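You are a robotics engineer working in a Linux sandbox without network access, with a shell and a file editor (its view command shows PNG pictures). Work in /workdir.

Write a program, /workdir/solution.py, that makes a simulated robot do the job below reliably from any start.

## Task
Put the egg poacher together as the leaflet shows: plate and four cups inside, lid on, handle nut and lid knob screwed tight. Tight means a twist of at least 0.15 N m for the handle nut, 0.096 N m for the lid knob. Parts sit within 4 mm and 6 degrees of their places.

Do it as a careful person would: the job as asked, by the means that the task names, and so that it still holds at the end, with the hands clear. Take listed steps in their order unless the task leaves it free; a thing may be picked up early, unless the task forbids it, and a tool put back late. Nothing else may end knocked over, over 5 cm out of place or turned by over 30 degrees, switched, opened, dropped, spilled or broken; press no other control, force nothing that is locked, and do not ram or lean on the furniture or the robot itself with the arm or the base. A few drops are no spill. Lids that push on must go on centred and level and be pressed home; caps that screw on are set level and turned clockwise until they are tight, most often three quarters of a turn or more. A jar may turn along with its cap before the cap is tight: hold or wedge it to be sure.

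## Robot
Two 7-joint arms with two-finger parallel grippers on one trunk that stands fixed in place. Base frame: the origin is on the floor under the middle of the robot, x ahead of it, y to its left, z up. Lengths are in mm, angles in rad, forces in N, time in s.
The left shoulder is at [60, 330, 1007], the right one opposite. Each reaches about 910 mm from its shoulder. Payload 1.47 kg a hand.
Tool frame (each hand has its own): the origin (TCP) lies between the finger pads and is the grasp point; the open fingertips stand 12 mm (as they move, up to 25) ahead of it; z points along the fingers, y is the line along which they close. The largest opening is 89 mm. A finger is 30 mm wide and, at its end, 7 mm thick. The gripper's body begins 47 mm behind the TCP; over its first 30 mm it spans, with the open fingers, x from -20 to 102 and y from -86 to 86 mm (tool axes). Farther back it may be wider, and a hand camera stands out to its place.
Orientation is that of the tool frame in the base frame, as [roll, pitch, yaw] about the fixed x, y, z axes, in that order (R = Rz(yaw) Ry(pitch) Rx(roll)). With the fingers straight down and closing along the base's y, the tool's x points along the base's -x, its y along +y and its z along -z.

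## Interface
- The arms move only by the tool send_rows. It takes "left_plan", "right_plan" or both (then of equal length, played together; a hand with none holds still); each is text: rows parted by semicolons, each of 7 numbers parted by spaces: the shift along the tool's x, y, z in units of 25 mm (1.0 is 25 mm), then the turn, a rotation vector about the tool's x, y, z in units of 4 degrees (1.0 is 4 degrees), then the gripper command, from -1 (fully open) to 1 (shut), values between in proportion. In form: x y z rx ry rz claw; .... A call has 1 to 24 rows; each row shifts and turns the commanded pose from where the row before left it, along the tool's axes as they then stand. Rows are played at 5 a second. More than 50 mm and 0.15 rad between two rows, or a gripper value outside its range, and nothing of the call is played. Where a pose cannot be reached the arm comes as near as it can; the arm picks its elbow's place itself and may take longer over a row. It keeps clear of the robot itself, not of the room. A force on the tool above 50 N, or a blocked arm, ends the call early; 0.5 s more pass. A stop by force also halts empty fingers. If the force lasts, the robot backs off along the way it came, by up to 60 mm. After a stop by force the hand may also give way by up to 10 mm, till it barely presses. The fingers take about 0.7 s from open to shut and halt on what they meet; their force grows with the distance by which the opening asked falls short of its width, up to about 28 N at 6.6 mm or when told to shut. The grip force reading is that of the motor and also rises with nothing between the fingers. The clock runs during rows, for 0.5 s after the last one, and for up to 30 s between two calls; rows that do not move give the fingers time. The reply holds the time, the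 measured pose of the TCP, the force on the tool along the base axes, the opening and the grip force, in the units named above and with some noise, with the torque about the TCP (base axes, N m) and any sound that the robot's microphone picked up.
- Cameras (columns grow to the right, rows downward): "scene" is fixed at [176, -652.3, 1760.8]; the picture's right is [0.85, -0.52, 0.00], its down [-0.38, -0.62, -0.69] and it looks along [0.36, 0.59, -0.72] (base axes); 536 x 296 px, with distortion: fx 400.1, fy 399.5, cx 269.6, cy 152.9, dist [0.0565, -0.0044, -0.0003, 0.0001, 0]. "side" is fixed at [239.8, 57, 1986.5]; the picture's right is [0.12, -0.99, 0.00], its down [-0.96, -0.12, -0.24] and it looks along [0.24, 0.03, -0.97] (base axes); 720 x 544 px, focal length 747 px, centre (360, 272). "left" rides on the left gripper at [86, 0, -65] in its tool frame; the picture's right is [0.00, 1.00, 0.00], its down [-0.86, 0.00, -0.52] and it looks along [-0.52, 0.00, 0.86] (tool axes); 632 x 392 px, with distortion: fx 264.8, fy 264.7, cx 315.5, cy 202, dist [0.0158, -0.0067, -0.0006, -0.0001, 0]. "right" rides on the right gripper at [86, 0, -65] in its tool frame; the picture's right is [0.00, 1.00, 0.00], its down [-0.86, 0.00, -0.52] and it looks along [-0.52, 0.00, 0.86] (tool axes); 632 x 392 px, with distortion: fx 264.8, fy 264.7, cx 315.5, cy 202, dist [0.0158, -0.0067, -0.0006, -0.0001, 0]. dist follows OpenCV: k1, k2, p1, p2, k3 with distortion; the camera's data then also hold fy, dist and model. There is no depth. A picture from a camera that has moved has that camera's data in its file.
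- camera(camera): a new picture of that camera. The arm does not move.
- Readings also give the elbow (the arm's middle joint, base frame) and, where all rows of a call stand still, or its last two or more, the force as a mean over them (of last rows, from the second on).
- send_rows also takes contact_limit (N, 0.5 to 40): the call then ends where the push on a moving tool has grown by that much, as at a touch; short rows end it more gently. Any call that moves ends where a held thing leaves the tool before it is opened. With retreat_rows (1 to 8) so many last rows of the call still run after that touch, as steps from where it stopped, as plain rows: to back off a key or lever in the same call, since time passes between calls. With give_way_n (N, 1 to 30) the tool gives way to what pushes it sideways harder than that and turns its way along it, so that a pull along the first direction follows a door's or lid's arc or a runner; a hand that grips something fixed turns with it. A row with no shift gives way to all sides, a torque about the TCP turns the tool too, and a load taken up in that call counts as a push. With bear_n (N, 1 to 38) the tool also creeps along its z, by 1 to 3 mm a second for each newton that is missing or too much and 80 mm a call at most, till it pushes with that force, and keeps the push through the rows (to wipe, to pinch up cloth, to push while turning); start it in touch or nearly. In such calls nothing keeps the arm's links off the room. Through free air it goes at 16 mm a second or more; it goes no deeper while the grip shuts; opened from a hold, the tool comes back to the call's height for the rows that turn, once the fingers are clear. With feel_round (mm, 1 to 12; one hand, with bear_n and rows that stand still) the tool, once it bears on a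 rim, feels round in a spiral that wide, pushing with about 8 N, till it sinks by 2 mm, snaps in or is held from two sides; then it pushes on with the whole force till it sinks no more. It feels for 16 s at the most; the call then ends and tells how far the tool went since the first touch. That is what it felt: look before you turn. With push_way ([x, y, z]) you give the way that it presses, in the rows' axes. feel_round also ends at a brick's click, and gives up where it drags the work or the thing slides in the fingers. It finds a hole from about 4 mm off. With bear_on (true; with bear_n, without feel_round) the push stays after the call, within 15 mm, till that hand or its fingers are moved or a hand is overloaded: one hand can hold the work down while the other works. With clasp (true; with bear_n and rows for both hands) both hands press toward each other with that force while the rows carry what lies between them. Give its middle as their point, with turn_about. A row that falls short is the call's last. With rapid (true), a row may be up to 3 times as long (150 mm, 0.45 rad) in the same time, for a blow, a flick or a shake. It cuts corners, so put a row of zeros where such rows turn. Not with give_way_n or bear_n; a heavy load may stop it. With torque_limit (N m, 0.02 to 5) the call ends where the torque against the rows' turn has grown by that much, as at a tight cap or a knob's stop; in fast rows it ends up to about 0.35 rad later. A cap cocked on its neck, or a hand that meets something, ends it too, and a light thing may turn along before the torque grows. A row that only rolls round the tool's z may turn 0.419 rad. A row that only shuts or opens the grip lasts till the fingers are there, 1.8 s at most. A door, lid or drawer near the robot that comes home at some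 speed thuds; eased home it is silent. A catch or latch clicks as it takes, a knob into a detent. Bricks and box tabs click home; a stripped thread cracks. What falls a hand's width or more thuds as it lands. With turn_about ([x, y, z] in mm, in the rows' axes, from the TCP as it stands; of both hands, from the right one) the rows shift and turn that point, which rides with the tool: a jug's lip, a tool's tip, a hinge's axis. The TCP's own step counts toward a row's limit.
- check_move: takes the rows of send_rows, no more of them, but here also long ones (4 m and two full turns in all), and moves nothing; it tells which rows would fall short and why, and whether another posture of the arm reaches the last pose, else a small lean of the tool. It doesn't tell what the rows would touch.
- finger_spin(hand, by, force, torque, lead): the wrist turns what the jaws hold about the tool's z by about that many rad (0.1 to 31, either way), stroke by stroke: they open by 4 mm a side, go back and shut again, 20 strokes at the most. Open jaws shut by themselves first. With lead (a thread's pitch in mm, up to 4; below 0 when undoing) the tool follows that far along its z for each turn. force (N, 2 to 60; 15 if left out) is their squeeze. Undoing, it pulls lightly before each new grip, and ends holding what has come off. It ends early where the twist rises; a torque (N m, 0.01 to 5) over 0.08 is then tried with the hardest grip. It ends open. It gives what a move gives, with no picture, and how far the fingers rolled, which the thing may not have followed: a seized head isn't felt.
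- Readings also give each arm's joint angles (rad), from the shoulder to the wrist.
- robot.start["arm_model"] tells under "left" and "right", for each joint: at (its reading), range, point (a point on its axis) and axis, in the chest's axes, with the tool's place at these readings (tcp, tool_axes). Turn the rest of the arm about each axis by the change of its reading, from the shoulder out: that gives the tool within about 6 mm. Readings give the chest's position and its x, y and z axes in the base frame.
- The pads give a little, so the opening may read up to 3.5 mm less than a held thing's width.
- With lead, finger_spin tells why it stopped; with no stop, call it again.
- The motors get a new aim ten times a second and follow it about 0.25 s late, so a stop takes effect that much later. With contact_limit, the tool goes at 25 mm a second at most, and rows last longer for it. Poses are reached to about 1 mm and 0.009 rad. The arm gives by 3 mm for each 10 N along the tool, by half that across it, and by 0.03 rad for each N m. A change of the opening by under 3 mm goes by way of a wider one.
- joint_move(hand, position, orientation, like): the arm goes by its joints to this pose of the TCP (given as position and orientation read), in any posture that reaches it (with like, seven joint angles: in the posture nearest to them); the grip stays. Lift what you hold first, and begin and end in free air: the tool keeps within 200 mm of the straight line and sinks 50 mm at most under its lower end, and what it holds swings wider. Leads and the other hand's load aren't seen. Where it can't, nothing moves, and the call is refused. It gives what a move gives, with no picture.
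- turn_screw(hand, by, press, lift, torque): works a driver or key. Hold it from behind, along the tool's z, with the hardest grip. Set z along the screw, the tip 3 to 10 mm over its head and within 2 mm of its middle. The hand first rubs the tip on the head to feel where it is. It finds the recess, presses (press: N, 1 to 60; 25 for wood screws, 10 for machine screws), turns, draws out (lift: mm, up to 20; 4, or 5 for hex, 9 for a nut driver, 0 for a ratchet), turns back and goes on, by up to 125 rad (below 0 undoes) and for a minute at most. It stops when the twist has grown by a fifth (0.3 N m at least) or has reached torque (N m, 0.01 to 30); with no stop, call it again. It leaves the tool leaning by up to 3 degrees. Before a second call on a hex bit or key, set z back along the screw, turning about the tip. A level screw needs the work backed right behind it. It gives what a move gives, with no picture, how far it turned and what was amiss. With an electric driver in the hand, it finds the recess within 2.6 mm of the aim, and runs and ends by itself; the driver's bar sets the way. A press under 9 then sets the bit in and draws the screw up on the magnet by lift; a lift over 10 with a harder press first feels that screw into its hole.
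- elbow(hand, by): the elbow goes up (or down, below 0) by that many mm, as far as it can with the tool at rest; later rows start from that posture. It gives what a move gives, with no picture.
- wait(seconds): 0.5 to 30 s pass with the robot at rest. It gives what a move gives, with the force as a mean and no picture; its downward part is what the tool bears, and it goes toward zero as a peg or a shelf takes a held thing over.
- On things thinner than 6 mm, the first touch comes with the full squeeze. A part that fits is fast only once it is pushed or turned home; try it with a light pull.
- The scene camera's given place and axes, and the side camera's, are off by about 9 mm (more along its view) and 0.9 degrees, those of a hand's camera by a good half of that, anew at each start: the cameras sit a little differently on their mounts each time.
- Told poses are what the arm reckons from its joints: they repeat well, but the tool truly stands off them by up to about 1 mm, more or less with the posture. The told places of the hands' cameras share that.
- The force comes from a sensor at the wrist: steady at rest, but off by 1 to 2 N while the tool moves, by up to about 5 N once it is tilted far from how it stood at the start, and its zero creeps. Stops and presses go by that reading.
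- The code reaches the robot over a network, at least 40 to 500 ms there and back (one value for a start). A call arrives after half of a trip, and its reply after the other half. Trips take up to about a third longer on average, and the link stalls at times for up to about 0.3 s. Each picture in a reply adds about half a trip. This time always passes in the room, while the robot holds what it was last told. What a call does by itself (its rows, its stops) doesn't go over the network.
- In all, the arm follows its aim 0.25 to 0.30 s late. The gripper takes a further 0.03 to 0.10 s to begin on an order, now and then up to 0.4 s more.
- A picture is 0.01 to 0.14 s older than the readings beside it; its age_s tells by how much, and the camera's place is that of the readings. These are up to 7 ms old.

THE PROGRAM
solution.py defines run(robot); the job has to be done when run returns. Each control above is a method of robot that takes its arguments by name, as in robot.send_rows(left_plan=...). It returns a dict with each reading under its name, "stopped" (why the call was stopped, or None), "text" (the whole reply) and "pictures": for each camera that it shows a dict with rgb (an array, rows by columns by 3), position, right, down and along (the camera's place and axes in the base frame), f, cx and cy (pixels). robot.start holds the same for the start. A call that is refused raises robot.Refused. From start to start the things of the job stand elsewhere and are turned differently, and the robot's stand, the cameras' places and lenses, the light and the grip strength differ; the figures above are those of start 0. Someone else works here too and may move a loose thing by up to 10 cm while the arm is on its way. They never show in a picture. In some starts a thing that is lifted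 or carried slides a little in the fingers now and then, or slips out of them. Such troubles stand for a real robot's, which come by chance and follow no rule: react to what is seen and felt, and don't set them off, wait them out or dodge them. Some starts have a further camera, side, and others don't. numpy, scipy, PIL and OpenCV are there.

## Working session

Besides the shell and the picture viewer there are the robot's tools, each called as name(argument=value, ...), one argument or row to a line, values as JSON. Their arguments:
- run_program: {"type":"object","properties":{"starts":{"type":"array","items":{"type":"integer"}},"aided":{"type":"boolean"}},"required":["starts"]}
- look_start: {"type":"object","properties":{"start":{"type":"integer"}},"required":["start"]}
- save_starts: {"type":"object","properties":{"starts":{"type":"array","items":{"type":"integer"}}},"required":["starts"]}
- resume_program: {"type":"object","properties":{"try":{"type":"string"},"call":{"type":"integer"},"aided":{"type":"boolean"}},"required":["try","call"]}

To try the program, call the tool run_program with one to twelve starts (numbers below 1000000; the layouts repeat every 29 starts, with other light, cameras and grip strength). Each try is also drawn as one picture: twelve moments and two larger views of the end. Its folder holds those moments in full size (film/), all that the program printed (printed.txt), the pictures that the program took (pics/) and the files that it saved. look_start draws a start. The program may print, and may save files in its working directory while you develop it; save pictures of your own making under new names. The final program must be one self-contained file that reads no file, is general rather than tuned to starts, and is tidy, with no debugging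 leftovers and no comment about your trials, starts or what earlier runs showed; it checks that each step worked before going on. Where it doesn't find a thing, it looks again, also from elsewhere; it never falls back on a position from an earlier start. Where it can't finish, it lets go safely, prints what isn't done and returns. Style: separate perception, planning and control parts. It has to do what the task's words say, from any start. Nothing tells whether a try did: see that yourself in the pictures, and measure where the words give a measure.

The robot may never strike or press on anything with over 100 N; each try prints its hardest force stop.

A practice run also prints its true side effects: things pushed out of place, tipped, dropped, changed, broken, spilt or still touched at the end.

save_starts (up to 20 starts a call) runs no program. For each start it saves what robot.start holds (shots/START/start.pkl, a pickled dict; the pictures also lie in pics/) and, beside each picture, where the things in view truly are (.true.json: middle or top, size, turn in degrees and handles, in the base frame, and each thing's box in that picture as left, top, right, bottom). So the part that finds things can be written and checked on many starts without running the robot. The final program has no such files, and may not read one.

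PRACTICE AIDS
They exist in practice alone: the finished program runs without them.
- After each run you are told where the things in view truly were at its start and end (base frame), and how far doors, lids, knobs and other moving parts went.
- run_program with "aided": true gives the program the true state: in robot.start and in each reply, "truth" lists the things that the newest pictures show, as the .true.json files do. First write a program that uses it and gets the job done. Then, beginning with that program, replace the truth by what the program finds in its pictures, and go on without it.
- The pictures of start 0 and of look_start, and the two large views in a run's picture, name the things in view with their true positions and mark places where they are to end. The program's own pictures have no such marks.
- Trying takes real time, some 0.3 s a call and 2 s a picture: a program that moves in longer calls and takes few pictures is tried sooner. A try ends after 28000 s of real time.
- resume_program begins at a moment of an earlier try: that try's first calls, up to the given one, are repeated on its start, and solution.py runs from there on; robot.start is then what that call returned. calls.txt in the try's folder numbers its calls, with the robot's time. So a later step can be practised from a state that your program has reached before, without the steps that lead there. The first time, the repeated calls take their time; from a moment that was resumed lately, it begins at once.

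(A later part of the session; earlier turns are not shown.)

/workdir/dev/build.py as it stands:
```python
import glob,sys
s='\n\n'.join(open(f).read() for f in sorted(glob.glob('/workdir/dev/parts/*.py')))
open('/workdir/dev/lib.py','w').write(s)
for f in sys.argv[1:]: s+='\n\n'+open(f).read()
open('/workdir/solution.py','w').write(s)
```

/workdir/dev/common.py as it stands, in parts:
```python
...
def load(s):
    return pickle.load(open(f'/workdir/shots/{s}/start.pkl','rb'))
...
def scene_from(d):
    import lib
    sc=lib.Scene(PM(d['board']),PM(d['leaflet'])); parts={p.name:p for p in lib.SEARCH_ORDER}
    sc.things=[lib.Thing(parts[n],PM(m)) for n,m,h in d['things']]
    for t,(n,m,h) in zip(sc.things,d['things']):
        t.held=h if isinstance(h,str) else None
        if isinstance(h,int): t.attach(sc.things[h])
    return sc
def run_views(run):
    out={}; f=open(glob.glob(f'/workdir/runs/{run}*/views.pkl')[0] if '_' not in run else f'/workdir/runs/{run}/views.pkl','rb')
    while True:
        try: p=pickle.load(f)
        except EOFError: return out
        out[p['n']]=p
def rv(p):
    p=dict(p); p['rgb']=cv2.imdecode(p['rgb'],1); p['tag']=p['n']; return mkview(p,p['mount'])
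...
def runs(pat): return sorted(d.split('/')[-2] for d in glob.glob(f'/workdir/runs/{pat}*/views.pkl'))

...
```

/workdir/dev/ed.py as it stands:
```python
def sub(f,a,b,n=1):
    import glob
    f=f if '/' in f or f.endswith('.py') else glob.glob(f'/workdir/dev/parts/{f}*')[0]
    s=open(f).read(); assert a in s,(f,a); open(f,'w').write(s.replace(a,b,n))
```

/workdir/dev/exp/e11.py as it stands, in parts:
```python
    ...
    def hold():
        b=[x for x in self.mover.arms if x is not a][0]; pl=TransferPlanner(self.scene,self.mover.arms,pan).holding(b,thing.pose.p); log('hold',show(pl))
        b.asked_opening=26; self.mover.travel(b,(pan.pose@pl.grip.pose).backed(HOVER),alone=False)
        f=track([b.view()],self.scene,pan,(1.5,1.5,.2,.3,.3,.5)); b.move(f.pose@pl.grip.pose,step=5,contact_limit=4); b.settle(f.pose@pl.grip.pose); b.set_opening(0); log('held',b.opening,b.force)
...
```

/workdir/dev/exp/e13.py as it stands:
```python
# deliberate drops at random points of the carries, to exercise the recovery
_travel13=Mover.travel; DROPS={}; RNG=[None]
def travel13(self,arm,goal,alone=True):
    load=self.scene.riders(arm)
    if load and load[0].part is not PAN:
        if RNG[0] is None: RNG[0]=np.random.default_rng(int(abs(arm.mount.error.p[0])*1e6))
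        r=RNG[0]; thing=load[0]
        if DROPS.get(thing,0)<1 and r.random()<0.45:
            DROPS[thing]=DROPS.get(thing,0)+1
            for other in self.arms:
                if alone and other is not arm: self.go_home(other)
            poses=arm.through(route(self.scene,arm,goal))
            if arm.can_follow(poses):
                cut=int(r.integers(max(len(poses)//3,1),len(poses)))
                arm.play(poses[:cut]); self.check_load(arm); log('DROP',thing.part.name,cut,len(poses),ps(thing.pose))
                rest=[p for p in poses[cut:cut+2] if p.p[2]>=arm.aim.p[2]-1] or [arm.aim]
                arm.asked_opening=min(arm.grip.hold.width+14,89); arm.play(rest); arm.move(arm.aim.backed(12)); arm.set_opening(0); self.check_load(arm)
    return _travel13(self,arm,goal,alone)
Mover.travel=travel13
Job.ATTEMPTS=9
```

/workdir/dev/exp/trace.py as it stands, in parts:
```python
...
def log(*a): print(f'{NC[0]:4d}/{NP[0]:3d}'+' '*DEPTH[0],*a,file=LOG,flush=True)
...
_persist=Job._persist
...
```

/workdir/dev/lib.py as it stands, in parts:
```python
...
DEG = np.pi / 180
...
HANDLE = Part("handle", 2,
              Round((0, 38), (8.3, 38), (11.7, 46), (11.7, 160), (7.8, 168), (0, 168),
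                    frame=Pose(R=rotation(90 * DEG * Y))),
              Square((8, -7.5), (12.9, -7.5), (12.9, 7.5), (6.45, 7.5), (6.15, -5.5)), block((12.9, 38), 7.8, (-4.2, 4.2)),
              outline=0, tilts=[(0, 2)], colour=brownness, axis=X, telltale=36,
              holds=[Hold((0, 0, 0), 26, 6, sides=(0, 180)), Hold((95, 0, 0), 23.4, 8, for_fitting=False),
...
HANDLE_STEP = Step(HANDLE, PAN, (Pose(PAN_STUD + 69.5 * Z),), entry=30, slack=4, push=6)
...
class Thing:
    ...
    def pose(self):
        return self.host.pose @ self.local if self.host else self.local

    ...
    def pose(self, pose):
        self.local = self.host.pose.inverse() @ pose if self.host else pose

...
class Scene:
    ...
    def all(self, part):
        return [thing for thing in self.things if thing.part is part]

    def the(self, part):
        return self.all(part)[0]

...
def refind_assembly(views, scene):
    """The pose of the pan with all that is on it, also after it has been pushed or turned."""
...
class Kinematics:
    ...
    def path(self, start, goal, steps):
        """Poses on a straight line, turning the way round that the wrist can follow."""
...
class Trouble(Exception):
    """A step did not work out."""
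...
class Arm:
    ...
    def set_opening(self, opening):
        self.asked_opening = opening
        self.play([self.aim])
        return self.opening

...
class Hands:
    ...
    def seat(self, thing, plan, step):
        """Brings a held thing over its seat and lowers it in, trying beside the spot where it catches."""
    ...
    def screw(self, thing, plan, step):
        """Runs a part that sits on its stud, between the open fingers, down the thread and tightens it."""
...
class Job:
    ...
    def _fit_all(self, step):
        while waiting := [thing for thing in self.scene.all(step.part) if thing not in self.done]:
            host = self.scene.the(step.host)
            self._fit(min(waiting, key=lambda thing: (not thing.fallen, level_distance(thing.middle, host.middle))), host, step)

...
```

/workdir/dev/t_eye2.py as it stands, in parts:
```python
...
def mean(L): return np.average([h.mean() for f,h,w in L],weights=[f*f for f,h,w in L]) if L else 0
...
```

View /tmp/m.png

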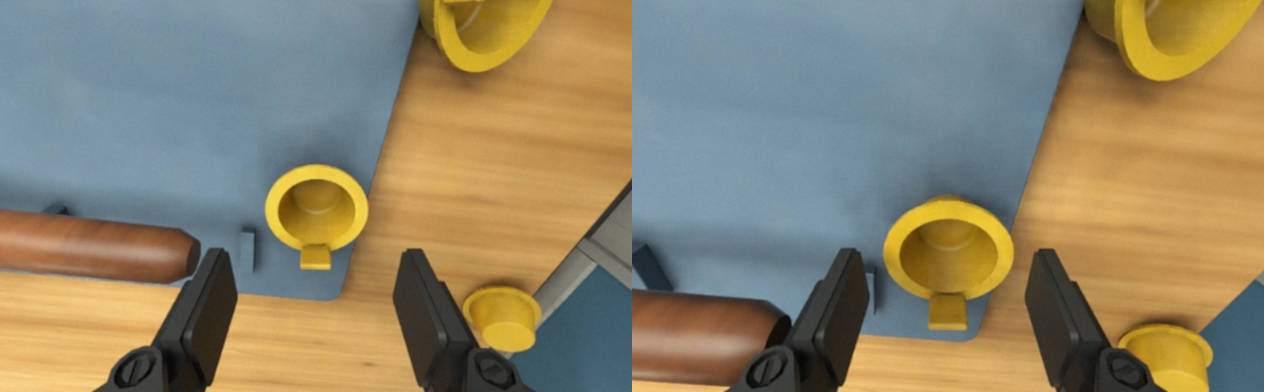

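```bash
cd /workdir/dev; sed -n 566,570p ../runs/029_start212/calls.txt | cut -c1-200; cat > /tmp/e.py <<'E'
import sys; sys.path.insert(0,'/workdir/dev')
from ed import sub
sub('34','''        arm.asked_opening = grip.hold.width + plan.gap
''','''        arm.asked_opening = grip.hold.width + plan.gap
        self.scene.snags.append(thing.pose @ grip.pose)
''')
sub('34','''        if abs(plan.arm.set_opening(max(hold.width - hold.squeeze, 0)) - hold.width) > 4:
            plan.arm.set_opening(hold.width + plan.gap)
            raise Trouble(f"the fingers did not close on the {thing.part.name}")
''','''        if not -4 < plan.arm.set_opening(max(hold.width - hold.squeeze, 0)) - hold.width < 6:
            plan.arm.set_opening(hold.width + plan.gap)
            raise Trouble(f"the fingers did not close on the {thing.part.name}")
        self.scene.snags.clear()
''')
sub('15','''Its `snags` are the tool poses at which the fingers have lately failed to take something.''','''Its `snags` are the tool poses that have been tried since the fingers last closed on something.''')
sub('40','''            self.hands.screw(thing, plan, step)
''','''            self.hands.screw(thing, plan, step)
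        if step.clamps:
            self.scene.the(step.clamps.part).local = step.clamps.seats[0]
''')
sub('07','''    by a `press` (N) on the part, or is `steadied` by the other hand.
''','''    by a `press` (N) on the part, or is `steadied` by the other hand. Where it `clamps` the
    part of an earlier step, it draws that level on its seat.
''')
sub('07','''    steadied: bool = False
''','''    steadied: bool = False
    clamps: "Step" = None
''')
sub('07','''thread=6.5, twist=0.18, steadied=True),''','''thread=6.5, twist=0.18,
              steadied=True, clamps=HANDLE_STEP),''')
E
python3 /tmp/e.py; python3 build.py; cat > v.py <<'E'
from common import *
from lib import *
import re
out=[]
for run in runs('029'):
    V=run_views(run); L=open(f'/workdir/runs/{run}/log.txt').read().split('step plate')[1]
    ns=[int(m) for m in re.findall(r'/ *(\d+) +=? *= refind_assembly',L)][:9:2]
    for n in ns:
        views=[rv(V[k]) for k in (n-2,n-1,n)]; T=[t for k in (n,n-1,n-2) for t in V[k]['truth'] if t['name']=='poacher pan']
        if not T: continue
        r=[]
        for level in (0,1):
            sc=scene_from(V[n]['state'])
            if level: sc.the(HANDLE).local=HANDLE_STEP.seats[0]
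            f=refind_assembly(views,sc); r+=[f.pose.yaw/DEG-T[0]['yaw'],f.score]
        out.append(r+[n==ns[0]])
    del V
out=np.array(out); print(len(out),np.sqrt((out**2).mean(0)),abs(out).max(0)); print(out[out[:,4]==1].round(2))
E
./py v.py
```

```text
566 1310.4 s send_rows
567 1311.3 s send_rows
568 1313.0 s send_rows
569 1314.1 s send_rows
570 1316.3 s send_rows
59 [1.08 0.43 1.06 0.44 0.45] [3.4  0.52 3.39 0.52 1.  ]
[[ 0.01  0.42 -0.05  0.43  1.  ]
 [ 0.86  0.45  0.71  0.47  1.  ]
 [-0.29  0.42 -0.11  0.43  1.  ]
 [ 0.37  0.39  0.07  0.39  1.  ]
 [-0.67  0.43 -0.74  0.45  1.  ]
 [ 0.67  0.42  0.57  0.44  1.  ]
 [-0.33  0.4  -0.3   0.42  1.  ]
 [ 0.1   0.43  0.13  0.45  1.  ]
 [ 0.09  0.43  0.15  0.46  1.  ]
 [-0.08  0.32 -0.23  0.33  1.  ]
 [ 0.16  0.33  0.69  0.34  1.  ]
 [-0.58  0.38  0.44  0.39  1.  ]]
```

```bash
cd /workdir/dev; cat > v.py <<'E'
from common import *
from lib import *
w=lambda a,p: (a+p/2)%p-p/2
for run in [r for k in ('022','023','024','028','029') for r in runs(k)]:
    f=open(f'/workdir/runs/{run}/views.pkl','rb'); T={}; cups=[]
    while True:
        try: p=pickle.load(f)
        except EOFError: break
        for t in p['truth'] or []: T[t['name']]=t
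        c=[t for t in p['truth'] or [] if t['name']=='egg cup']
        if len(c)==4: cups=c
    if 'poacher pan' not in T or T['cup plate']['centre'][2]!=811: continue
    pan=T['poacher pan']; pl=T['cup plate']
    print(run[:3],run[9:],'plate',w(pl['yaw']-pan['yaw'],90),'handle',w(T['pan handle']['yaw']-pan['yaw'],90),'cups',[int(w(c['yaw']-pan['yaw']-45,90)) for c in cups if c['centre'][2]==800],end=' | ')
E
./py v.py
```

```text
022 31 plate -1.0 handle 0.0 cups [-1, -1, -1, -1] | 022 33 plate 1.0 handle 0.0 cups [2, 1, -1, 0] | 022 34 plate 0.0 handle 0.0 cups [0, -2, 0, 0] | 022 42 plate 0.0 handle -1.0 cups [-1, -1, -1, 0] | 022 43 plate 1.0 handle 0.0 cups [1, 0, 1, 0] | 022 48 plate -1.0 handle -1.0 cups [-1, 0, 0, 0] | 022 49 plate -1.0 handle -1.0 cups [-1, -1, -1, -2] | 022 51 plate 0.0 handle 0.0 cups [0, -5, 1, 0] | 022 57 plate 1.0 handle 0.0 cups [1, 1, 3, 2] | 023 59 plate -1.0 handle -1.0 cups [0, -1, 0, 0] | 023 66 plate 0.0 handle 0.0 cups [] | 023 68 plate 1.0 handle 0.0 cups [0, 1, 3] | 023 70 plate -2.0 handle 0.0 cups [-2, -3, -3, -2] | 023 73 plate 1.0 handle 0.0 cups [1, 1, 1, 1] | 023 76 plate 0.0 handle -1.0 cups [0, 0, 1, -1] | 023 82 plate 0.0 handle 0.0 cups [0, 1, -1, 0] | 024 100 plate 1.0 handle 0.0 cups [1, 1, 0, 0] | 024 101 plate -1.0 handle 0.0 cups [-1, -1, 0, -2] | 024 106 plate 0.0 handle 0.0 cups [-1, 1, 2, 0] | 024 108 plate -1.0 handle -1.0 cups [-2, 0, 0, 0] | 024 113 plate 0.0 handle -1.0 cups [-1, 0, 0, -1] | 024 115 plate 0.0 handle 0.0 cups [0, 2, 0, 0] | 024 89 plate 0.0 handle 0.0 cups [-1, 0, 0, 1] | 024 90 plate 0.0 handle -1.0 cups [1, 0, 1, 0] | 024 91 plate 1.0 handle 0.0 cups [1, 0, -1, 1] | 028 200 plate -1.0 handle 0.0 cups [-2, -1, 0, -1] | 028 203 plate -1.0 handle 0.0 cups [-1, 1, 0, 0] | 028 205 plate 0.0 handle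 0.0 cups [0, 0, 0, 0] | 028 210 plate 2.0 handle 0.0 cups [2, 2, 2, 1] | 028 212 plate 0.0 handle 0.0 cups [-1] | 028 214 plate 0.0 handle 0.0 cups [0, 0, -1, 1] | 028 217 plate 1.0 handle 0.0 cups [1, 2, 0] | 028 219 plate 0.0 handle -1.0 cups [0, 0, -1] | 028 221 plate 1.0 handle 0.0 cups [0, 0, 1, 1] | 028 223 plate -1.0 handle 0.0 cups [-1, -2, 0, -1] | 028 226 plate 0.0 handle -1.0 cups [1, 0, 0, 0] | 029 200 plate 0.0 handle 0.0 cups [0, 1, 1, 0] | 029 207 plate 0.0 handle 0.0 cups [1, 0, 0, 1] | 029 212 plate -1.0 handle -1.0 cups [0, 0, -1] | 029 217 plate 0.0 handle -1.0 cups [0, -1, -1, 0] | 029 219 plate 0.0 handle 0.0 cups [-1, -1, 0, -2] | 029 233 plate 1.0 handle 0.0 cups [1, 1, 2, 0] | 029 234 plate 0.0 handle -1.0 cups [-1, 0, -1, -1] | 029 236 plate 0.0 handle -1.0 cups [1, 2, 2, 0] | 029 245 plate -2.0 handle 0.0 cups [-3, -1] | 029 250 plate -3.0 handle 0.0 cups [-4, -3, -3, -2] | 029 252 plate 0.0 handle -1.0 cups [-1, 1, -1, -1] | 029 258 plate 0.0 handle 0.0 cups [1, 0, 0, 0] | 
```

```bash
cd /workdir/runs; python3 - <<'E'
import glob,re,numpy as np
D={}
for f in glob.glob('02[2-9]_start*/log.txt'):
    for m in re.finditer(r'_check ([a-z ]+?) +misfit \[(.*?)\]',open(f).read()):
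        D.setdefault(m[1],[]).append([float(x) for x in m[2].split()])
for k,v in D.items():
    v=np.array(v); print(k,len(v),'aside',np.percentile(v[:,0],[50,95,99,100]).round(1),'above',np.percentile(v[:,1],[0,50,100]).round(1),'turn',np.percentile(v[:,2],[50,90,95,99,100]).round(1))
E
grep "_check cup" 022_start51/log.txt
```

```text
handle 91 aside [0.3 1.  1.4 1.7] above [-2.2  2.3  3. ] turn [7.4 7.7 7.8 7.8 8. ]
handle nut 104 aside [0.4 1.  1.3 1.3] above [-1.6  0.1  6.4] turn [1.9 2.8 2.9 3.7 3.8]
plate 84 aside [0.6 1.2 1.4 1.5] above [-0.8  0.7  1.4] turn [0.5 0.9 1.1 1.3 1.4]
cup 323 aside [0.4 1.  1.3 1.4] above [-1.5 -0.1  2.2] turn [0.8 1.6 1.8 2.5 4.3]
lid 77 aside [0.1 0.2 0.7 2.1] above [-0.3  0.1  0.7] turn [0.3 0.5 0.6 0.7 0.9]
lid knob 80 aside [0.2 0.5 0.8 0.9] above [-1.8  0.6  3.4] turn [0.4 0.9 1.1 1.4 1.4]
 407/ 85  = _check cup  misfit [ 0.4 -0.2  0.6] 
 477/104  = _check cup  misfit [ 0.8 -0.1  4.3] 
 519/113  = _check cup  misfit [0.6 0.2 0.6] 
 558/122  = _check cup  misfit [ 0.7 -0.   0.5] 
```

```bash
cd /workdir/dev; cat > /tmp/e.py <<'E'
import sys; sys.path.insert(0,'/workdir/dev')
from ed import sub
sub('07','''        leeway = 2.2 if self.thread or self.part is HANDLE else 1
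        return aside < 3 * leeway and abs(above) < 3.5 + self.thread and turn < 4.5 * DEG * leeway
''','''        most_aside, most_turn = (6.5, 10 * DEG) if self.thread or self.part is HANDLE else (3, 3 * DEG)
        return aside < most_aside and abs(above) < 3.5 + self.thread and turn < most_turn
''')
sub('40','''            self._persist(self._fit_all, step)
''','''            for left in reversed(range(len(self.scene.all(step.part)))):
                self._persist(self._fit_all_but, left, step)
''')
sub('40','''    def _fit_all(self, step):
        while waiting := [thing for thing in self.scene.all(step.part) if thing not in self.done]:
''','''    def _fit_all_but(self, left, step):
        while len(waiting := [thing for thing in self.scene.all(step.part) if thing not in self.done]) > left:
''')
E
python3 /tmp/e.py; python3 build.py exp/trace.py exp/e13.py
```

```text
(no output)
```

run_program(
  starts=[212,245,263,265,266,274,279,280,281,283,287,289],
  aided=true,
)

```text
start 212: the program ran to its end; ended at 1340 s after 609 calls; force stops 0; side effects: none; picture: runs/030_start212/film.png
truly, at the start (base frame, mm): pan handle middle [647.0, -262.0, 762.0], turned -4.0 degrees; cup plate middle [540.0, 248.0, 761.0], turned -90.0 degrees; egg cup middle [724.0, -149.0, 773.0], turned -45.0 degrees; egg cup middle [423.0, -85.0, 763.0], turned -107.0 degrees; egg cup middle [531.0, -189.0, 773.0], turned 126.0 degrees; egg cup middle [650.0, -364.0, 763.0], turned 43.0 degrees; poacher lid middle [649.0, 402.0, 776.0], turned -90.0 degrees; handle nut middle [463.0, -248.0, 757.0], turned -140.0 degrees; lid knob middle [463.0, 445.0, 765.0], turned -13.0 degrees; poacher pan middle [595.0, 29.0, 796.0], turned -90.0 degrees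; blue prep board middle [595.0, 80.0, 751.0], turned -90.0 degrees
truly, at the end (base frame, mm): pan handle middle [593.0, -150.0, 820.0], turned -91.0 degrees; cup plate middle [595.0, 55.0, 811.0], turned -90.0 degrees; egg cup middle [629.0, 90.0, 800.0], turned -44.0 degrees; egg cup middle [630.0, 21.0, 800.0], turned -136.0 degrees; egg cup middle [559.0, 21.0, 800.0], turned 136.0 degrees; egg cup middle [561.0, 91.0, 800.0], turned 43.0 degrees; poacher lid middle [595.0, 53.0, 844.0], turned -145.0 degrees; handle nut middle [594.0, -73.0, 835.0], turned -132.0 degrees; lid knob middle [595.0, 53.0, 873.0], turned -68.0 degrees; poacher pan middle [594.0, 29.0, 796.0], turned -90.0 degrees; blue prep board middle [595.0, 80.0, 751.0], turned -90.0 degrees
Trying again: the handle slipped out of the fingers.
Trying again: the cup slipped out of the fingers.
Trying again: the cup slipped out of the fingers.

start 245: the program ran to its end; ended at 1462 s after 738 calls; force stops 0; side effects: none; picture: runs/030_start245/film.png
truly, at the start (base frame, mm): pan handle middle [500.0, -297.0, 751.0], turned 94.0 degrees; cup plate middle [640.0, 198.0, 761.0], turned -90.0 degrees; egg cup middle [657.0, -354.0, 773.0], turned 97.0 degrees; egg cup middle [902.0, -256.0, 763.0], turned -153.0 degrees; egg cup middle [705.0, -240.0, 773.0], turned -80.0 degrees; egg cup middle [769.0, -409.0, 768.0], turned 2.0 degrees; poacher lid middle [727.0, 406.0, 776.0], turned -1.0 degrees; handle nut middle [519.0, -41.0, 747.0], turned 155.0 degrees; lid knob middle [559.0, 438.0, 765.0], turned -4.0 degrees; poacher pan middle [695.0, -21.0, 796.0], turned -90.0 degrees; blue prep board middle [695.0, 30.0, 751.0], turned -90.0 degrees
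truly, at the end (base frame, mm): pan handle middle [653.0, -199.0, 820.0], turned -91.0 degrees; cup plate middle [655.0, 6.0, 811.0], turned -90.0 degrees; egg cup middle [621.0, -28.0, 800.0], turned 135.0 degrees; egg cup middle [690.0, -27.0, 800.0], turned -134.0 degrees; egg cup middle [690.0, 40.0, 800.0], turned -45.0 degrees; egg cup middle [621.0, 41.0, 800.0], turned 46.0 degrees; poacher lid middle [656.0, 5.0, 844.0], turned -65.0 degrees; handle nut middle [654.0, -122.0, 835.0], turned 125.0 degrees; lid knob middle [656.0, 5.0, 873.0], turned -68.0 degrees; poacher pan middle [654.0, -21.0, 796.0], turned -90.0 degrees; blue prep board middle [695.0, 30.0, 751.0], turned -90.0 degrees
Trying again: the cup slipped out of the fingers.
Trying again: the handle slipped out of the fingers.
Trying again: the lid knob slipped out of the fingers.

start 263: the program ran to its end; ended at 1855 s after 936 calls; force stops 0; side effects: none; picture: runs/030_start263/film.png
truly, at the start (base frame, mm): pan handle middle [500.0, -208.0, 770.0], turned -90.0 degrees; cup plate middle [540.0, 248.0, 761.0], turned -90.0 degrees; egg cup middle [613.0, -302.0, 773.0], turned -21.0 degrees; egg cup middle [734.0, -215.0, 773.0], turned 62.0 degrees; egg cup middle [422.0, -203.0, 763.0], turned -81.0 degrees; egg cup middle [410.0, -50.0, 765.0], turned 120.0 degrees; poacher lid middle [646.0, 467.0, 776.0], turned 8.0 degrees; handle nut middle [425.0, -122.0, 750.0], turned 66.0 degrees; lid knob middle [418.0, 480.0, 755.0], turned -53.0 degrees; poacher pan middle [595.0, 29.0, 796.0], turned -90.0 degrees; blue prep board middle [595.0, 80.0, 751.0], turned -90.0 degrees
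truly, at the end (base frame, mm): pan handle middle [591.0, -150.0, 820.0], turned -91.0 degrees; cup plate middle [595.0, 56.0, 811.0], turned 0.0 degrees; egg cup middle [561.0, 91.0, 800.0], turned 44.0 degrees; egg cup middle [559.0, 22.0, 800.0], turned 134.0 degrees; egg cup middle [631.0, 89.0, 800.0], turned -47.0 degrees; egg cup middle [629.0, 22.0, 800.0], turned -134.0 degrees; poacher lid middle [595.0, 55.0, 844.0], turned -62.0 degrees; handle nut middle [592.0, -73.0, 835.0], turned -95.0 degrees; lid knob middle [595.0, 55.0, 873.0], turned -138.0 degrees; poacher pan middle [593.0, 29.0, 796.0], turned -91.0 degrees; blue prep board middle [595.0, 80.0, 751.0], turned -90.0 degrees
Trying again: the handle nut slipped out of the fingers.
Trying again: the plate slipped out of the fingers.
Trying again: the cup slipped out of the fingers.
Trying again: the cup slipped out of the fingers.
Trying again: the cup slipped out of the fingers.
Trying again: the lid slipped out of the fingers.

start 265: the program ran to its end; ended at 1982 s after 964 calls; force stops 0; side effects: none; picture: runs/030_start265/film.png
truly, at the start (base frame, mm): pan handle middle [460.0, -271.0, 762.0], turned -12.0 degrees; cup plate middle [405.0, 215.0, 758.0], turned 91.0 degrees; egg cup middle [402.0, -95.0, 763.0], turned -74.0 degrees; egg cup middle [664.0, -322.0, 773.0], turned 171.0 degrees; egg cup middle [651.0, -233.0, 773.0], turned -123.0 degrees; egg cup middle [627.0, -421.0, 763.0], turned -57.0 degrees; poacher lid middle [642.0, 396.0, 776.0], turned -100.0 degrees; handle nut middle [436.0, -200.0, 750.0], turned 178.0 degrees; lid knob middle [473.0, 385.0, 765.0], turned -109.0 degrees; poacher pan middle [595.0, -21.0, 796.0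], turned -90.0 degrees; blue prep board middle [595.0, 30.0, 751.0], turned -90.0 degrees
truly, at the end (base frame, mm): pan handle middle [528.0, -179.0, 820.0], turned -107.0 degrees; cup plate middle [586.0, 17.0, 811.0], turned 164.0 degrees; egg cup middle [610.0, -25.0, 800.0], turned -149.0 degrees; egg cup middle [562.0, 60.0, 800.0], turned 29.0 degrees; egg cup middle [543.0, -6.0, 800.0], turned 119.0 degrees; egg cup middle [629.0, 41.0, 800.0], turned -61.0 degrees; poacher lid middle [587.0, 18.0, 844.0], turned -110.0 degrees; handle nut middle [550.0, -105.0, 835.0], turned 15.0 degrees; lid knob middle [587.0, 18.0, 873.0], turned -157.0 degrees; poacher pan middle [578.0, -8.0, 796.0], turned -106.0 degrees; blue prep board middle [595.0, 30.0, 751.0], turned -90.0 degrees
Trying again: the plate slipped out of the fingers.
Trying again: the cup slipped out of the fingers.
Trying again: the cup slipped out of the fingers.
Trying again: the cup does not sit right.
Trying again: the cup slipped out of the fingers.
Trying again: the lid slipped out of the fingers.
Trying again: the lid knob slipped out of the fingers.

start 266: the program ran to its end; ended at 2877 s after 1275 calls; force stops 0; side effects: none; picture: runs/030_start266/film.png
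truly, at the start (base frame, mm): pan handle middle [545.0, -364.0, 769.0], turned -113.0 degrees; cup plate middle [590.0, 148.0, 761.0], turned -90.0 degrees; egg cup middle [753.0, -220.0, 773.0], turned -70.0 degrees; egg cup middle [459.0, -166.0, 763.0], turned 85.0 degrees; egg cup middle [643.0, -338.0, 773.0], turned -13.0 degrees; egg cup middle [848.0, -311.0, 763.0], turned 98.0 degrees; poacher lid middle [699.0, 302.0, 776.0], turned -90.0 degrees; handle nut middle [661.0, -456.0, 750.0], turned 17.0 degrees; lid knob middle [453.0, 258.0, 755.0], turned -164.0 degrees; poacher pan middle [645.0, -71.0, 796.0], turned -90.0 degrees; blue prep board middle [645.0, -20.0, 751.0], turned -90.0 degrees
truly, at the end (base frame, mm): pan handle middle [583.0, -142.0, 820.0], turned -91.0 degrees; cup plate middle [587.0, 64.0, 811.0], turned -91.0 degrees; egg cup middle [622.0, 29.0, 800.0], turned -136.0 degrees; egg cup middle [552.0, 29.0, 800.0], turned 133.0 degrees; egg cup middle [552.0, 99.0, 800.0], turned 45.0 degrees; egg cup middle [622.0, 98.0, 800.0], turned -47.0 degrees; poacher lid middle [587.0, 63.0, 844.0], turned -167.0 degrees; handle nut middle [584.0, -65.0, 835.0], turned -24.0 degrees; lid knob middle [587.0, 63.0, 873.0], turned 119.0 degrees; poacher pan middle [586.0, 37.0, 796.0], turned -91.0 degrees; blue prep board middle [645.0, -20.0, 751.0], turned -90.0 degrees
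Trying again: the cup slipped out of the fingers.
Trying again: the handle slipped out of the fingers.
Trying again: the handle nut slipped out of the fingers.
Trying again: the plate slipped out of the fingers.
Trying again: the cup slipped out of the fingers.
Trying again: the cup slipped out of the fingers.
Trying again: the cup slipped out of the fingers.
Trying again: the hand met something on its way to the cup.
Trying again: the fingers did not close on the cup.
Trying again: the fingers did not close on the cup.
Trying again: the cup slipped out of the fingers.

start 274: the program ran to its end; ended at 1638 s after 810 calls; force stops 0; side effects: none; picture: runs/030_start274/film.png
truly, at the start (base frame, mm): pan handle middle [500.0, -297.0, 751.0], turned 94.0 degrees; cup plate middle [640.0, 198.0, 761.0], turned -90.0 degrees; egg cup middle [657.0, -354.0, 773.0], turned 97.0 degrees; egg cup middle [902.0, -256.0, 763.0], turned -153.0 degrees; egg cup middle [705.0, -240.0, 773.0], turned -80.0 degrees; egg cup middle [769.0, -409.0, 768.0], turned 2.0 degrees; poacher lid middle [727.0, 406.0, 776.0], turned -1.0 degrees; handle nut middle [519.0, -41.0, 747.0], turned 155.0 degrees; lid knob middle [559.0, 438.0, 765.0], turned -4.0 degrees; poacher pan middle [695.0, -21.0, 796.0], turned -90.0 degrees; blue prep board middle [695.0, 30.0, 751.0], turned -90.0 degrees
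truly, at the end (base frame, mm): pan handle middle [650.0, -200.0, 820.0], turned -91.0 degrees; cup plate middle [655.0, 6.0, 811.0], turned -91.0 degrees; egg cup middle [621.0, 40.0, 800.0], turned 44.0 degrees; egg cup middle [621.0, -29.0, 800.0], turned 134.0 degrees; egg cup middle [689.0, -29.0, 800.0], turned -136.0 degrees; egg cup middle [690.0, 40.0, 800.0], turned -47.0 degrees; poacher lid middle [655.0, 6.0, 844.0], turned -64.0 degrees; handle nut middle [652.0, -122.0, 835.0], turned 106.0 degrees; lid knob middle [655.0, 6.0, 873.0], turned -67.0 degrees; poacher pan middle [654.0, -21.0, 796.0], turned -91.0 degrees; blue prep board middle [695.0, 30.0, 751.0], turned -90.0 degrees
Trying again: the handle slipped out of the fingers.
Trying again: the handle nut slipped out of the fingers.
Trying again: the cup slipped out of the fingers.
Trying again: the cup slipped out of the fingers.

start 279: the program ran to its end; ended at 1951 s after 896 calls; force stops 0; side effects: none; picture: runs/030_start279/film.png
truly, at the start (base frame, mm): pan handle middle [516.0, -344.0, 751.0], turned 85.0 degrees; cup plate middle [640.0, 198.0, 761.0], turned -90.0 degrees; egg cup middle [715.0, -240.0, 773.0], turned -87.0 degrees; egg cup middle [703.0, -420.0, 763.0], turned -69.0 degrees; egg cup middle [497.0, -62.0, 763.0], turned -137.0 degrees; egg cup middle [895.0, -281.0, 763.0], turned -35.0 degrees; poacher lid middle [749.0, 352.0, 776.0], turned -90.0 degrees; handle nut middle [554.0, -205.0, 757.0], turned -62.0 degrees; lid knob middle [577.0, 525.0, 755.0], turned 16.0 degrees; poacher pan middle [695.0, -21.0, 796.0], turned -90.0 degrees; blue prep board middle [695.0, 30.0, 751.0], turned -90.0 degrees
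truly, at the end (base frame, mm): pan handle middle [652.0, -200.0, 820.0], turned -91.0 degrees; cup plate middle [655.0, 6.0, 811.0], turned -91.0 degrees; egg cup middle [690.0, -29.0, 800.0], turned -135.0 degrees; egg cup middle [621.0, 42.0, 800.0], turned 46.0 degrees; egg cup middle [690.0, 40.0, 800.0], turned -45.0 degrees; egg cup middle [620.0, -28.0, 800.0], turned 134.0 degrees; poacher lid middle [656.0, 5.0, 844.0], turned -143.0 degrees; handle nut middle [653.0, -122.0, 835.0], turned -99.0 degrees; lid knob middle [656.0, 5.0, 873.0], turned -116.0 degrees; poacher pan middle [654.0, -21.0, 796.0], turned -91.0 degrees; blue prep board middle [695.0, 30.0, 751.0], turned -90.0 degrees
Trying again: the handle slipped out of the fingers.
Trying again: the handle nut slipped out of the fingers.
Trying again: the cup is not where it was.
Trying again: the lid knob slipped out of the fingers.

start 280: the program ran to its end; ended at 1708 s after 872 calls; force stops 0; side effects: none; picture: runs/030_start280/film.png
truly, at the start (base frame, mm): pan handle middle [399.0, -188.0, 753.0], turned -105.0 degrees; cup plate middle [540.0, 248.0, 761.0], turned -90.0 degrees; egg cup middle [518.0, -202.0, 773.0], turned 3.0 degrees; egg cup middle [775.0, -242.0, 763.0], turned 13.0 degrees; egg cup middle [638.0, -215.0, 773.0], turned 26.0 degrees; egg cup middle [521.0, -314.0, 773.0], turned -142.0 degrees; poacher lid middle [594.0, 499.0, 776.0], turned -6.0 degrees; handle nut middle [405.0, 214.0, 747.0], turned -170.0 degrees; lid knob middle [455.0, 482.0, 765.0], turned -34.0 degrees; poacher pan middle [595.0, 29.0, 796.0], turned -90.0 degrees; blue prep board middle [595.0, 80.0, 751.0], turned -90.0 degrees
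truly, at the end (base frame, mm): pan handle middle [589.0, -149.0, 820.0], turned -92.0 degrees; cup plate middle [595.0, 57.0, 811.0], turned -92.0 degrees; egg cup middle [559.0, 23.0, 800.0], turned 134.0 degrees; egg cup middle [629.0, 22.0, 800.0], turned -137.0 degrees; egg cup middle [562.0, 93.0, 800.0], turned 43.0 degrees; egg cup middle [630.0, 91.0, 800.0], turned -46.0 degrees; poacher lid middle [596.0, 56.0, 844.0], turned -90.0 degrees; handle nut middle [591.0, -72.0, 835.0], turned 135.0 degrees; lid knob middle [596.0, 56.0, 873.0], turned -129.0 degrees; poacher pan middle [594.0, 30.0, 796.0], turned -91.0 degrees; blue prep board middle [595.0, 80.0, 751.0], turned -90.0 degrees
Trying again: the cup slipped out of the fingers.
Trying again: the handle slipped out of the fingers.
Trying again: the cup slipped out of the fingers.
Trying again: the lid slipped out of the fingers.

start 281: the program ran to its end; ended at 2069 s after 989 calls; force stops 0; side effects: none; picture: runs/030_start281/film.png
truly, at the start (base frame, mm): pan handle middle [596.0, -322.0, 762.0], turned -119.0 degrees; cup plate middle [456.0, 206.0, 758.0], turned 175.0 degrees; egg cup middle [816.0, -234.0, 763.0], turned -144.0 degrees; egg cup middle [758.0, -366.0, 773.0], turned -80.0 degrees; egg cup middle [457.0, -1.0, 765.0], turned 97.0 degrees; egg cup middle [460.0, -87.0, 763.0], turned 124.0 degrees; poacher lid middle [699.0, 352.0, 776.0], turned -90.0 degrees; handle nut middle [779.0, -158.0, 757.0], turned -60.0 degrees; lid knob middle [502.0, 359.0, 765.0], turned 167.0 degrees
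truly, at the end (base frame, mm): pan handle middle [639.0, -200.0, 820.0], turned -92.0 degrees; cup plate middle [645.0, 5.0, 811.0], turned 179.0 degrees; egg cup middle [679.0, -30.0, 800.0], turned -136.0 degrees; egg cup middle [681.0, 39.0, 800.0], turned -46.0 degrees; egg cup middle [609.0, -28.0, 800.0], turned 134.0 degrees; egg cup middle [611.0, 41.0, 800.0], turned 44.0 degrees; poacher lid middle [645.0, 5.0, 844.0], turned -133.0 degrees; handle nut middle [641.0, -123.0, 835.0], turned -102.0 degrees; lid knob middle [645.0, 5.0, 873.0], turned 114.0 degrees
Trying again: the handle is not where it was.
Trying again: the handle slipped out of the fingers.
Trying again: the plate slipped out of the fingers.
Trying again: the cup slipped out of the fingers.
Trying again: the cup slipped out of the fingers.
Trying again: the lid slipped out of the fingers.
Trying again: the lid slipped out of the fingers.
Trying again: the lid knob slipped out of the fingers.

start 283: the program ran to its end; ended at 1778 s after 944 calls; force stops 0; side effects: none; picture: runs/030_start283/film.png
truly, at the start (base frame, mm): pan handle middle [411.0, -302.0, 753.0], turned 99.0 degrees; cup plate middle [403.0, 237.0, 758.0], turned 4.0 degrees; egg cup middle [703.0, -170.0, 773.0], turned -70.0 degrees; egg cup middle [787.0, -262.0, 763.0], turned -174.0 degrees; egg cup middle [578.0, -205.0, 773.0], turned -159.0 degrees; egg cup middle [579.0, -424.0, 763.0], turned 8.0 degrees; poacher lid middle [627.0, 266.0, 776.0], turned -84.0 degrees; handle nut middle [430.0, -28.0, 747.0], turned 60.0 degrees; lid knob middle [473.0, 376.0, 765.0], turned 33.0 degrees; poacher pan middle [595.0, -21.0, 796.0], turned -90.0 degrees; blue prep board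 middle [595.0, 30.0, 751.0], turned -90.0 degrees
truly, at the end (base frame, mm): pan handle middle [592.0, -198.0, 820.0], turned -92.0 degrees; cup plate middle [594.0, 7.0, 811.0], turned 0.0 degrees; egg cup middle [630.0, -28.0, 800.0], turned -135.0 degrees; egg cup middle [629.0, 41.0, 800.0], turned -45.0 degrees; egg cup middle [560.0, 42.0, 800.0], turned 45.0 degrees; egg cup middle [560.0, -28.0, 800.0], turned 135.0 degrees; poacher lid middle [596.0, 7.0, 844.0], turned -154.0 degrees; handle nut middle [593.0, -121.0, 835.0], turned -123.0 degrees; lid knob middle [596.0, 7.0, 873.0], turned -31.0 degrees; poacher pan middle [594.0, -20.0, 796.0], turned -91.0 degrees; blue prep board middle [595.0, 30.0, 751.0], turned -90.0 degrees
Trying again: the handle slipped out of the fingers.
Trying again: the handle nut slipped out of the fingers.
Trying again: the plate slipped out of the fingers.
Trying again: the cup slipped out of the fingers.
Trying again: the cup is not where it was.
Trying again: the lid slipped out of the fingers.
Trying again: the lid knob slipped out of the fingers.

start 287: the program ran to its end; ended at 1646 s after 800 calls; force stops 0; side effects: none; picture: runs/030_start287/film.png
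truly, at the start (base frame, mm): pan handle middle [486.0, -315.0, 760.0], turned -179.0 degrees; cup plate middle [590.0, 48.0, 761.0], turned -90.0 degrees; egg cup middle [461.0, -227.0, 763.0], turned -17.0 degrees; egg cup middle [830.0, -452.0, 763.0], turned -121.0 degrees; egg cup middle [651.0, -343.0, 773.0], turned -17.0 degrees; egg cup middle [466.0, -439.0, 763.0], turned -111.0 degrees; poacher lid middle [699.0, 202.0, 776.0], turned -90.0 degrees; handle nut middle [742.0, -472.0, 757.0], turned -129.0 degrees; lid knob middle [591.0, 318.0, 756.0], turned -32.0 degrees; poacher pan middle [645.0, -171.0, 796.0], turned -90.0 degrees; blue prep board middle [645.0, -120.0, 751.0], turned -90.0 degrees
truly, at the end (base frame, mm): pan handle middle [643.0, -349.0, 820.0], turned -91.0 degrees; cup plate middle [646.0, -143.0, 811.0], turned -90.0 degrees; egg cup middle [611.0, -178.0, 800.0], turned 136.0 degrees; egg cup middle [679.0, -109.0, 800.0], turned -46.0 degrees; egg cup middle [611.0, -108.0, 800.0], turned 47.0 degrees; egg cup middle [680.0, -178.0, 800.0], turned -134.0 degrees; poacher lid middle [647.0, -144.0, 844.0], turned -163.0 degrees; handle nut middle [643.0, -272.0, 835.0], turned -147.0 degrees; lid knob middle [647.0, -144.0, 873.0], turned -45.0 degrees; poacher pan middle [644.0, -170.0, 796.0], turned -91.0 degrees; blue prep board middle [645.0, -120.0, 751.0], turned -90.0 degrees
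Trying again: the handle nut slipped out of the fingers.
Trying again: the cup slipped out of the fingers.
Trying again: the cup slipped out of the fingers.
Trying again: the lid knob slipped out of the fingers.

start 289: the program ran to its end; ended at 2299 s after 1042 calls; force stops 0; side effects: none; picture: runs/030_start289/film.png
truly, at the start (base frame, mm): pan handle middle [410.0, -10.0, 752.0], turned -90.0 degrees; cup plate middle [413.0, 286.0, 759.0], turned -60.0 degrees; egg cup middle [584.0, -425.0, 763.0], turned 29.0 degrees; egg cup middle [483.0, -243.0, 773.0], turned 53.0 degrees; egg cup middle [416.0, -154.0, 763.0], turned -18.0 degrees; egg cup middle [716.0, -308.0, 773.0], turned 148.0 degrees; poacher lid middle [649.0, 352.0, 776.0], turned -90.0 degrees; handle nut middle [458.0, -22.0, 757.0], turned 131.0 degrees; lid knob middle [501.0, 521.0, 755.0], turned 151.0 degrees; poacher pan middle [595.0, -21.0, 796.0], turned -90.0 degrees; blue prep board middle [595.0, 30.0, 751.0], turned -90.0 degrees
truly, at the end (base frame, mm): pan handle middle [593.0, -200.0, 820.0], turned -91.0 degrees; cup plate middle [594.0, 5.0, 811.0], turned -90.0 degrees; egg cup middle [560.0, 40.0, 800.0], turned 46.0 degrees; egg cup middle [559.0, -29.0, 800.0], turned 133.0 degrees; egg cup middle [629.0, -29.0, 800.0], turned -136.0 degrees; egg cup middle [629.0, 39.0, 800.0], turned -44.0 degrees; poacher lid middle [595.0, 5.0, 844.0], turned -151.0 degrees; handle nut middle [593.0, -123.0, 835.0], turned 124.0 degrees; lid knob middle [595.0, 5.0, 873.0], turned -66.0 degrees; poacher pan middle [594.0, -21.0, 796.0], turned -90.0 degrees; blue prep board middle [595.0, 30.0, 751.0], turned -90.0 degrees
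Trying again: the handle slipped out of the fingers.
Trying again: the cup slipped out of the fingers.
Trying again: the cup slipped out of the fingers.
Trying again: the cup slipped out of the fingers.
Trying again: the cup does not sit right.
Trying again: the fingers did not close on the cup.
```

```bash
cd /workdir/runs; for r in 030_start266 029_start234; do echo $r; grep "_make_room\|slide \|refind_assembly" $r/log.txt | cut -c1-100 | awk '{k=$0; gsub(/^ *[0-9]+\/ *[0-9]+/,"",k); if ($0 ~ /refind/) {n++; if (n%4==1) print} else print}'; done; grep "_make_room\|slide \|refind_assembly\|TROUBLE\|DROP" 030_start265/log.txt | cut -c1-100 | sed -n 5,22p
```

```text
030_start266
  36/ 13  = refind_assembly  fit [645.7 -44.5 749.1] y-90 t0.0 s0.40 n2053 ch[ 0.2  0.  -0.1][ 0.  -
 316/ 77  = refind_assembly  fit [645.8 -44.6 749.3] y-90 t0.0 s0.43 n2658 ch[ 0.  -0.2  0. ][-0. -0
 503/115   = refind_assembly  fit [643.6 -44.8 749.3] y-90 t0.3 s0.41 n3911 ch[-0.1  0.  -0.3][-0.  
 894/225 _make_room cup
 894/225  slide pan <left c0.0 gap20 w5.6 g[-85.   22.8  85.2] lean0 tw3 -> [583.5  65.  749.4] y-90
 989/246  = refind_assembly  fit [585.   62.9 750.6] y-91 t0.0 s0.44 n3719 ch[-1.4 -0.5  1.1][-0.  -
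1208/297   = refind_assembly  fit [585.8  62.5 749.8] y-91 t0.0 s0.38 n3025 ch[ 1.3 -0.1  0.4][-0.  
029_start234
  36/ 13  = refind_assembly  fit [595.3  54.7 750. ] y-90 t0.0 s0.42 n1980 ch[-0.4  0.1  0.5][-0.  -
 294/ 71 _make_room handle nut
 294/ 71  slide pan <left c0.0 gap20 w5.6 g[ 61.7 -61.7  85.2] lean0 tw-13 -> [655.1  54.8 750.1] y-
 321/ 76   = refind_assembly  fit [654.7  56.3 750.2] y-89 t0.0 s0.46 n2414 ch[-0.1  0.8  0.1][-0.  
 563/120  = refind_assembly  fit [654.   55.8 749.5] y-91 t0.6 s0.45 n3574 ch[-0.5 -0.2  0. ][ 0.  0
 667/144  = refind_assembly  fit [654.7  56.5 749.6] y-91 t0.6 s0.43 n4247 ch[ 1.2 -0.2 -0.9][-0.  0
 855/186   = refind_assembly  fit [654.7  55.9 749.6] y-91 t0.6 s0.36 n2898 ch[ 0.5 -0.1  0.2][ 0.  
 209/ 49   = refind_assembly  fit [594.    5.6 750.1] y-90 t0.4 s0.42 n2526 ch[-1.4  2.   0.3][-0.  
 230/ 55  = refind_assembly  fit [595.7   3.6 750.4] y-90 t0.4 s0.44 n2986 ch[ 1.7 -2.   0.3][0.  0.
 244/ 57  DROP plate 11 15 [574.6  27.1 840.9] y-90 t1.4
 247/ 57  TROUBLE the plate slipped out of the fingers
 268/ 63  = refind_assembly  fit [593.7   5.5 750. ] y-90 t0.4 s0.44 n1970 ch[-1.9  1.9 -0.4][0.  0.
 300/ 69   = refind_assembly  fit [594.5   6.1 750.3] y-90 t0.4 s0.43 n4358 ch[0.8 0.6 0.3][ 0.   0.
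 321/ 75  = refind_assembly  fit [596.2   4.  750.8] y-90 t0.4 s0.45 n4202 ch[ 1.7 -2.1  0.5][-0.   
 351/ 81   = refind_assembly  fit [596.1   3.9 750.7] y-90 t0.4 s0.45 n4328 ch[-0.1 -0.  -0.1][ 0.  
 373/ 87  = refind_assembly  fit [594.5   6.  750.2] y-90 t0.3 s0.45 n3867 ch[-1.7  2.1 -0.5][0. 0. 
 384/ 89  DROP cup 6 18 [ 647.9 -177.2  856.7] y-17 t0.8
 387/ 89  TROUBLE the cup slipped out of the fingers
 446/103  = refind_assembly  fit [585.6  17.9 750.3] y-105 t0.3 s0.39 n3950 ch[-8.9 11.9  0.1][ -0. 
 477/109   = refind_assembly  fit [585.7  18.3 750.2] y-106 t0.3 s0.42 n3857 ch[ 0.2  0.4 -0.1][ 0. 
 499/114  DROP cup 17 36 [ 616.5 -143.7  856.6] y1 t0.2
 502/114  TROUBLE the cup slipped out of the fingers
 521/120  = refind_assembly  fit [585.7  18.2 750.1] y-106 t0.3 s0.42 n3913 ch[-0.1 -0.  -0.1][ 0.  
 552/126   = refind_assembly  fit [585.7  18.3 750.1] y-106 t0.3 s0.42 n4054 ch[-0.   0.1 -0. ][0.  
 552/126  TROUBLE the cup does not sit right
```

```bash
cd /workdir/runs; awk -F/ '$1>=384 && $1<=446' 030_start265/log.txt | cut -c1-190; awk -F/ '$1>=499 && $1<=570' 030_start265/log.txt | cut -c1-190 | grep -v "track cup.*t0\.[0-9] " | head -14
```

```text
 384/ 89  DROP cup 6 18 [ 647.9 -177.2  856.7] y-17 t0.8
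 385/ 89    SOUND heard: thud
 387/ 89  TROUBLE the cup slipped out of the fingers
 388/ 89 locate cup
 397/ 92   = refind cup fit [ 629.  -162.6  766.6] y65 t61.4 s0.42 n216 ch[-0.4 -0.1 -0.1][-0.6  0.9 -0.1] c0.65 | err [0.9 1.1 0.6] y-87 t59  
 406/ 95   = refind cup fit [ 627.7 -163.   766.3] y18 t59.9 s0.53 n421 ch[-0. -0. -0.][ 1.1 -0.1 -0.6] c0.51 | err [-0.2  0.9  0.8] y-87 t59  
 406/ 95  = parking  <left c6.6 gap12 w57.6 g[-9.1  2.8 43.7] lean5 tw-57 -> [380.  -40.  740.2] y-90 t0.0>  
 406/ 95 grasp cup <left c6.6 gap12 w57.6 g[-9.1  2.8 43.7] lean5 tw-57 -> [380.  -40.  740.2] y-90 t0.0>
 412/ 96   = track cup fit [ 629.5 -165.1  766.3] y18 t59.9 s0.63 n92 ch[ 1.8 -2.1  0. ][-0.  -0.  -0.1] c0.70 | err [ 1.7 -1.2  0.9] y-87 t59  
 414/ 97   = track cup fit [ 629.6 -165.3  766.3] y18 t59.9 s0.60 n59 ch[ 0.1 -0.2 -0. ][-0.  0. -0.] c0.62 | err [ 1.7 -1.3  0.9] y-87 t59  
 420/ 97  = grasp  op 58.8 local [ 0.1  0.  -0.1] 
 421/ 97 put_down left cup [380.  -40.  740.2] y-90 t0.0
 424/ 97    . send_rows {'contact_limit': 3} row 12 (left hand): touch   p [381.5 -28.4 788.7] F [0.3, 0.3, -0.8] Tz 0.02 op 58.8
 426/ 97 locate cup
 437/100   = refind cup fit [380.3 -28.9 740.2] y-88 t0.0 s0.52 n743 ch[ 0.   0.2 -0. ][-0.  0.  2.] c0.80 | err [0.3 1.  0.2] y-178 t0  
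 446/103  = refind_assembly  fit [585.6  17.9 750.3] y-105 t0.3 s0.39 n3950 ch[-8.9 11.9  0.1][ -0.    0.  -15.4] | err [0.6 1.6 0.3] y-106 t0  
 446/103 grasp cup <right c0.2 gap20 w57.6 g[-0.  -0.4 44.5] lean0 tw-4 -> [543.   -6.  777.2] y-150 t0.3>
 499/114  DROP cup 17 36 [ 616.5 -143.7  856.6] y1 t0.2
 502/114  TROUBLE the cup slipped out of the fingers
 503/114 locate cup
 512/117   = refind cup fit [ 615.  -143.5  750.4] y-1 t0.0 s0.58 n733 ch[-0.   0.   0.1][ 0.   0.  -0.9] c0.85 | err [0.1 0.5 0.4] y-91 t0  9s
 521/120  = refind_assembly  fit [585.7  18.2 750.1] y-106 t0.3 s0.42 n3913 ch[-0.1 -0.  -0.1][ 0.   0.  -0.1] | err [0.4 2.  0.1] y-106 t0  
 521/120 grasp cup <right c0.3 gap20 w57.6 g[ 0.   0.4 44.5] lean0 tw81 -> [562.   61.4 776.9] y119 t0.3>
 532/122  = grasp  op 56.0 local [-0.4  0.1  0.3] 
 536/123   = track_in_hand cup fit [563.1  62.  812.3] y119 t0.2 s0.49 n219 ch[ 0.2  0.  -0. ][ 0.   0.3 -0. ] c0.80 | err [0.2 1.  0.3] y28 t1  
 541/123    . send_rows {'contact_limit': 3} row 23 (right hand): touch   p [561.9  60.  824.9] F [-0.2, -0.2, 0.5] Tz -0.01 op 56.0
 541/123  = seat cup  at [ 0.4 -0.6  4. ] F [-0.2 -0.2  0.5] 
 552/126   = refind_assembly  fit [585.7  18.3 750.1] y-106 t0.3 s0.42 n4054 ch[-0.   0.1 -0. ][0.  0.  0.2] | err [0.5 2.1 0.1] y-106 t0  
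 552/126  TROUBLE the cup does not sit right
 566/129   = refind_assembly  fit [587.3  16.4 750.5] y-106 t0.3 s0.43 n3762 ch[ 1.6 -1.9  0.4][ 0.  0. -0.] | err [2.1 0.1 0.6] y-106 t0  
 566/129  = _check cup  misfit [0.4 0.5 1.5] 
```

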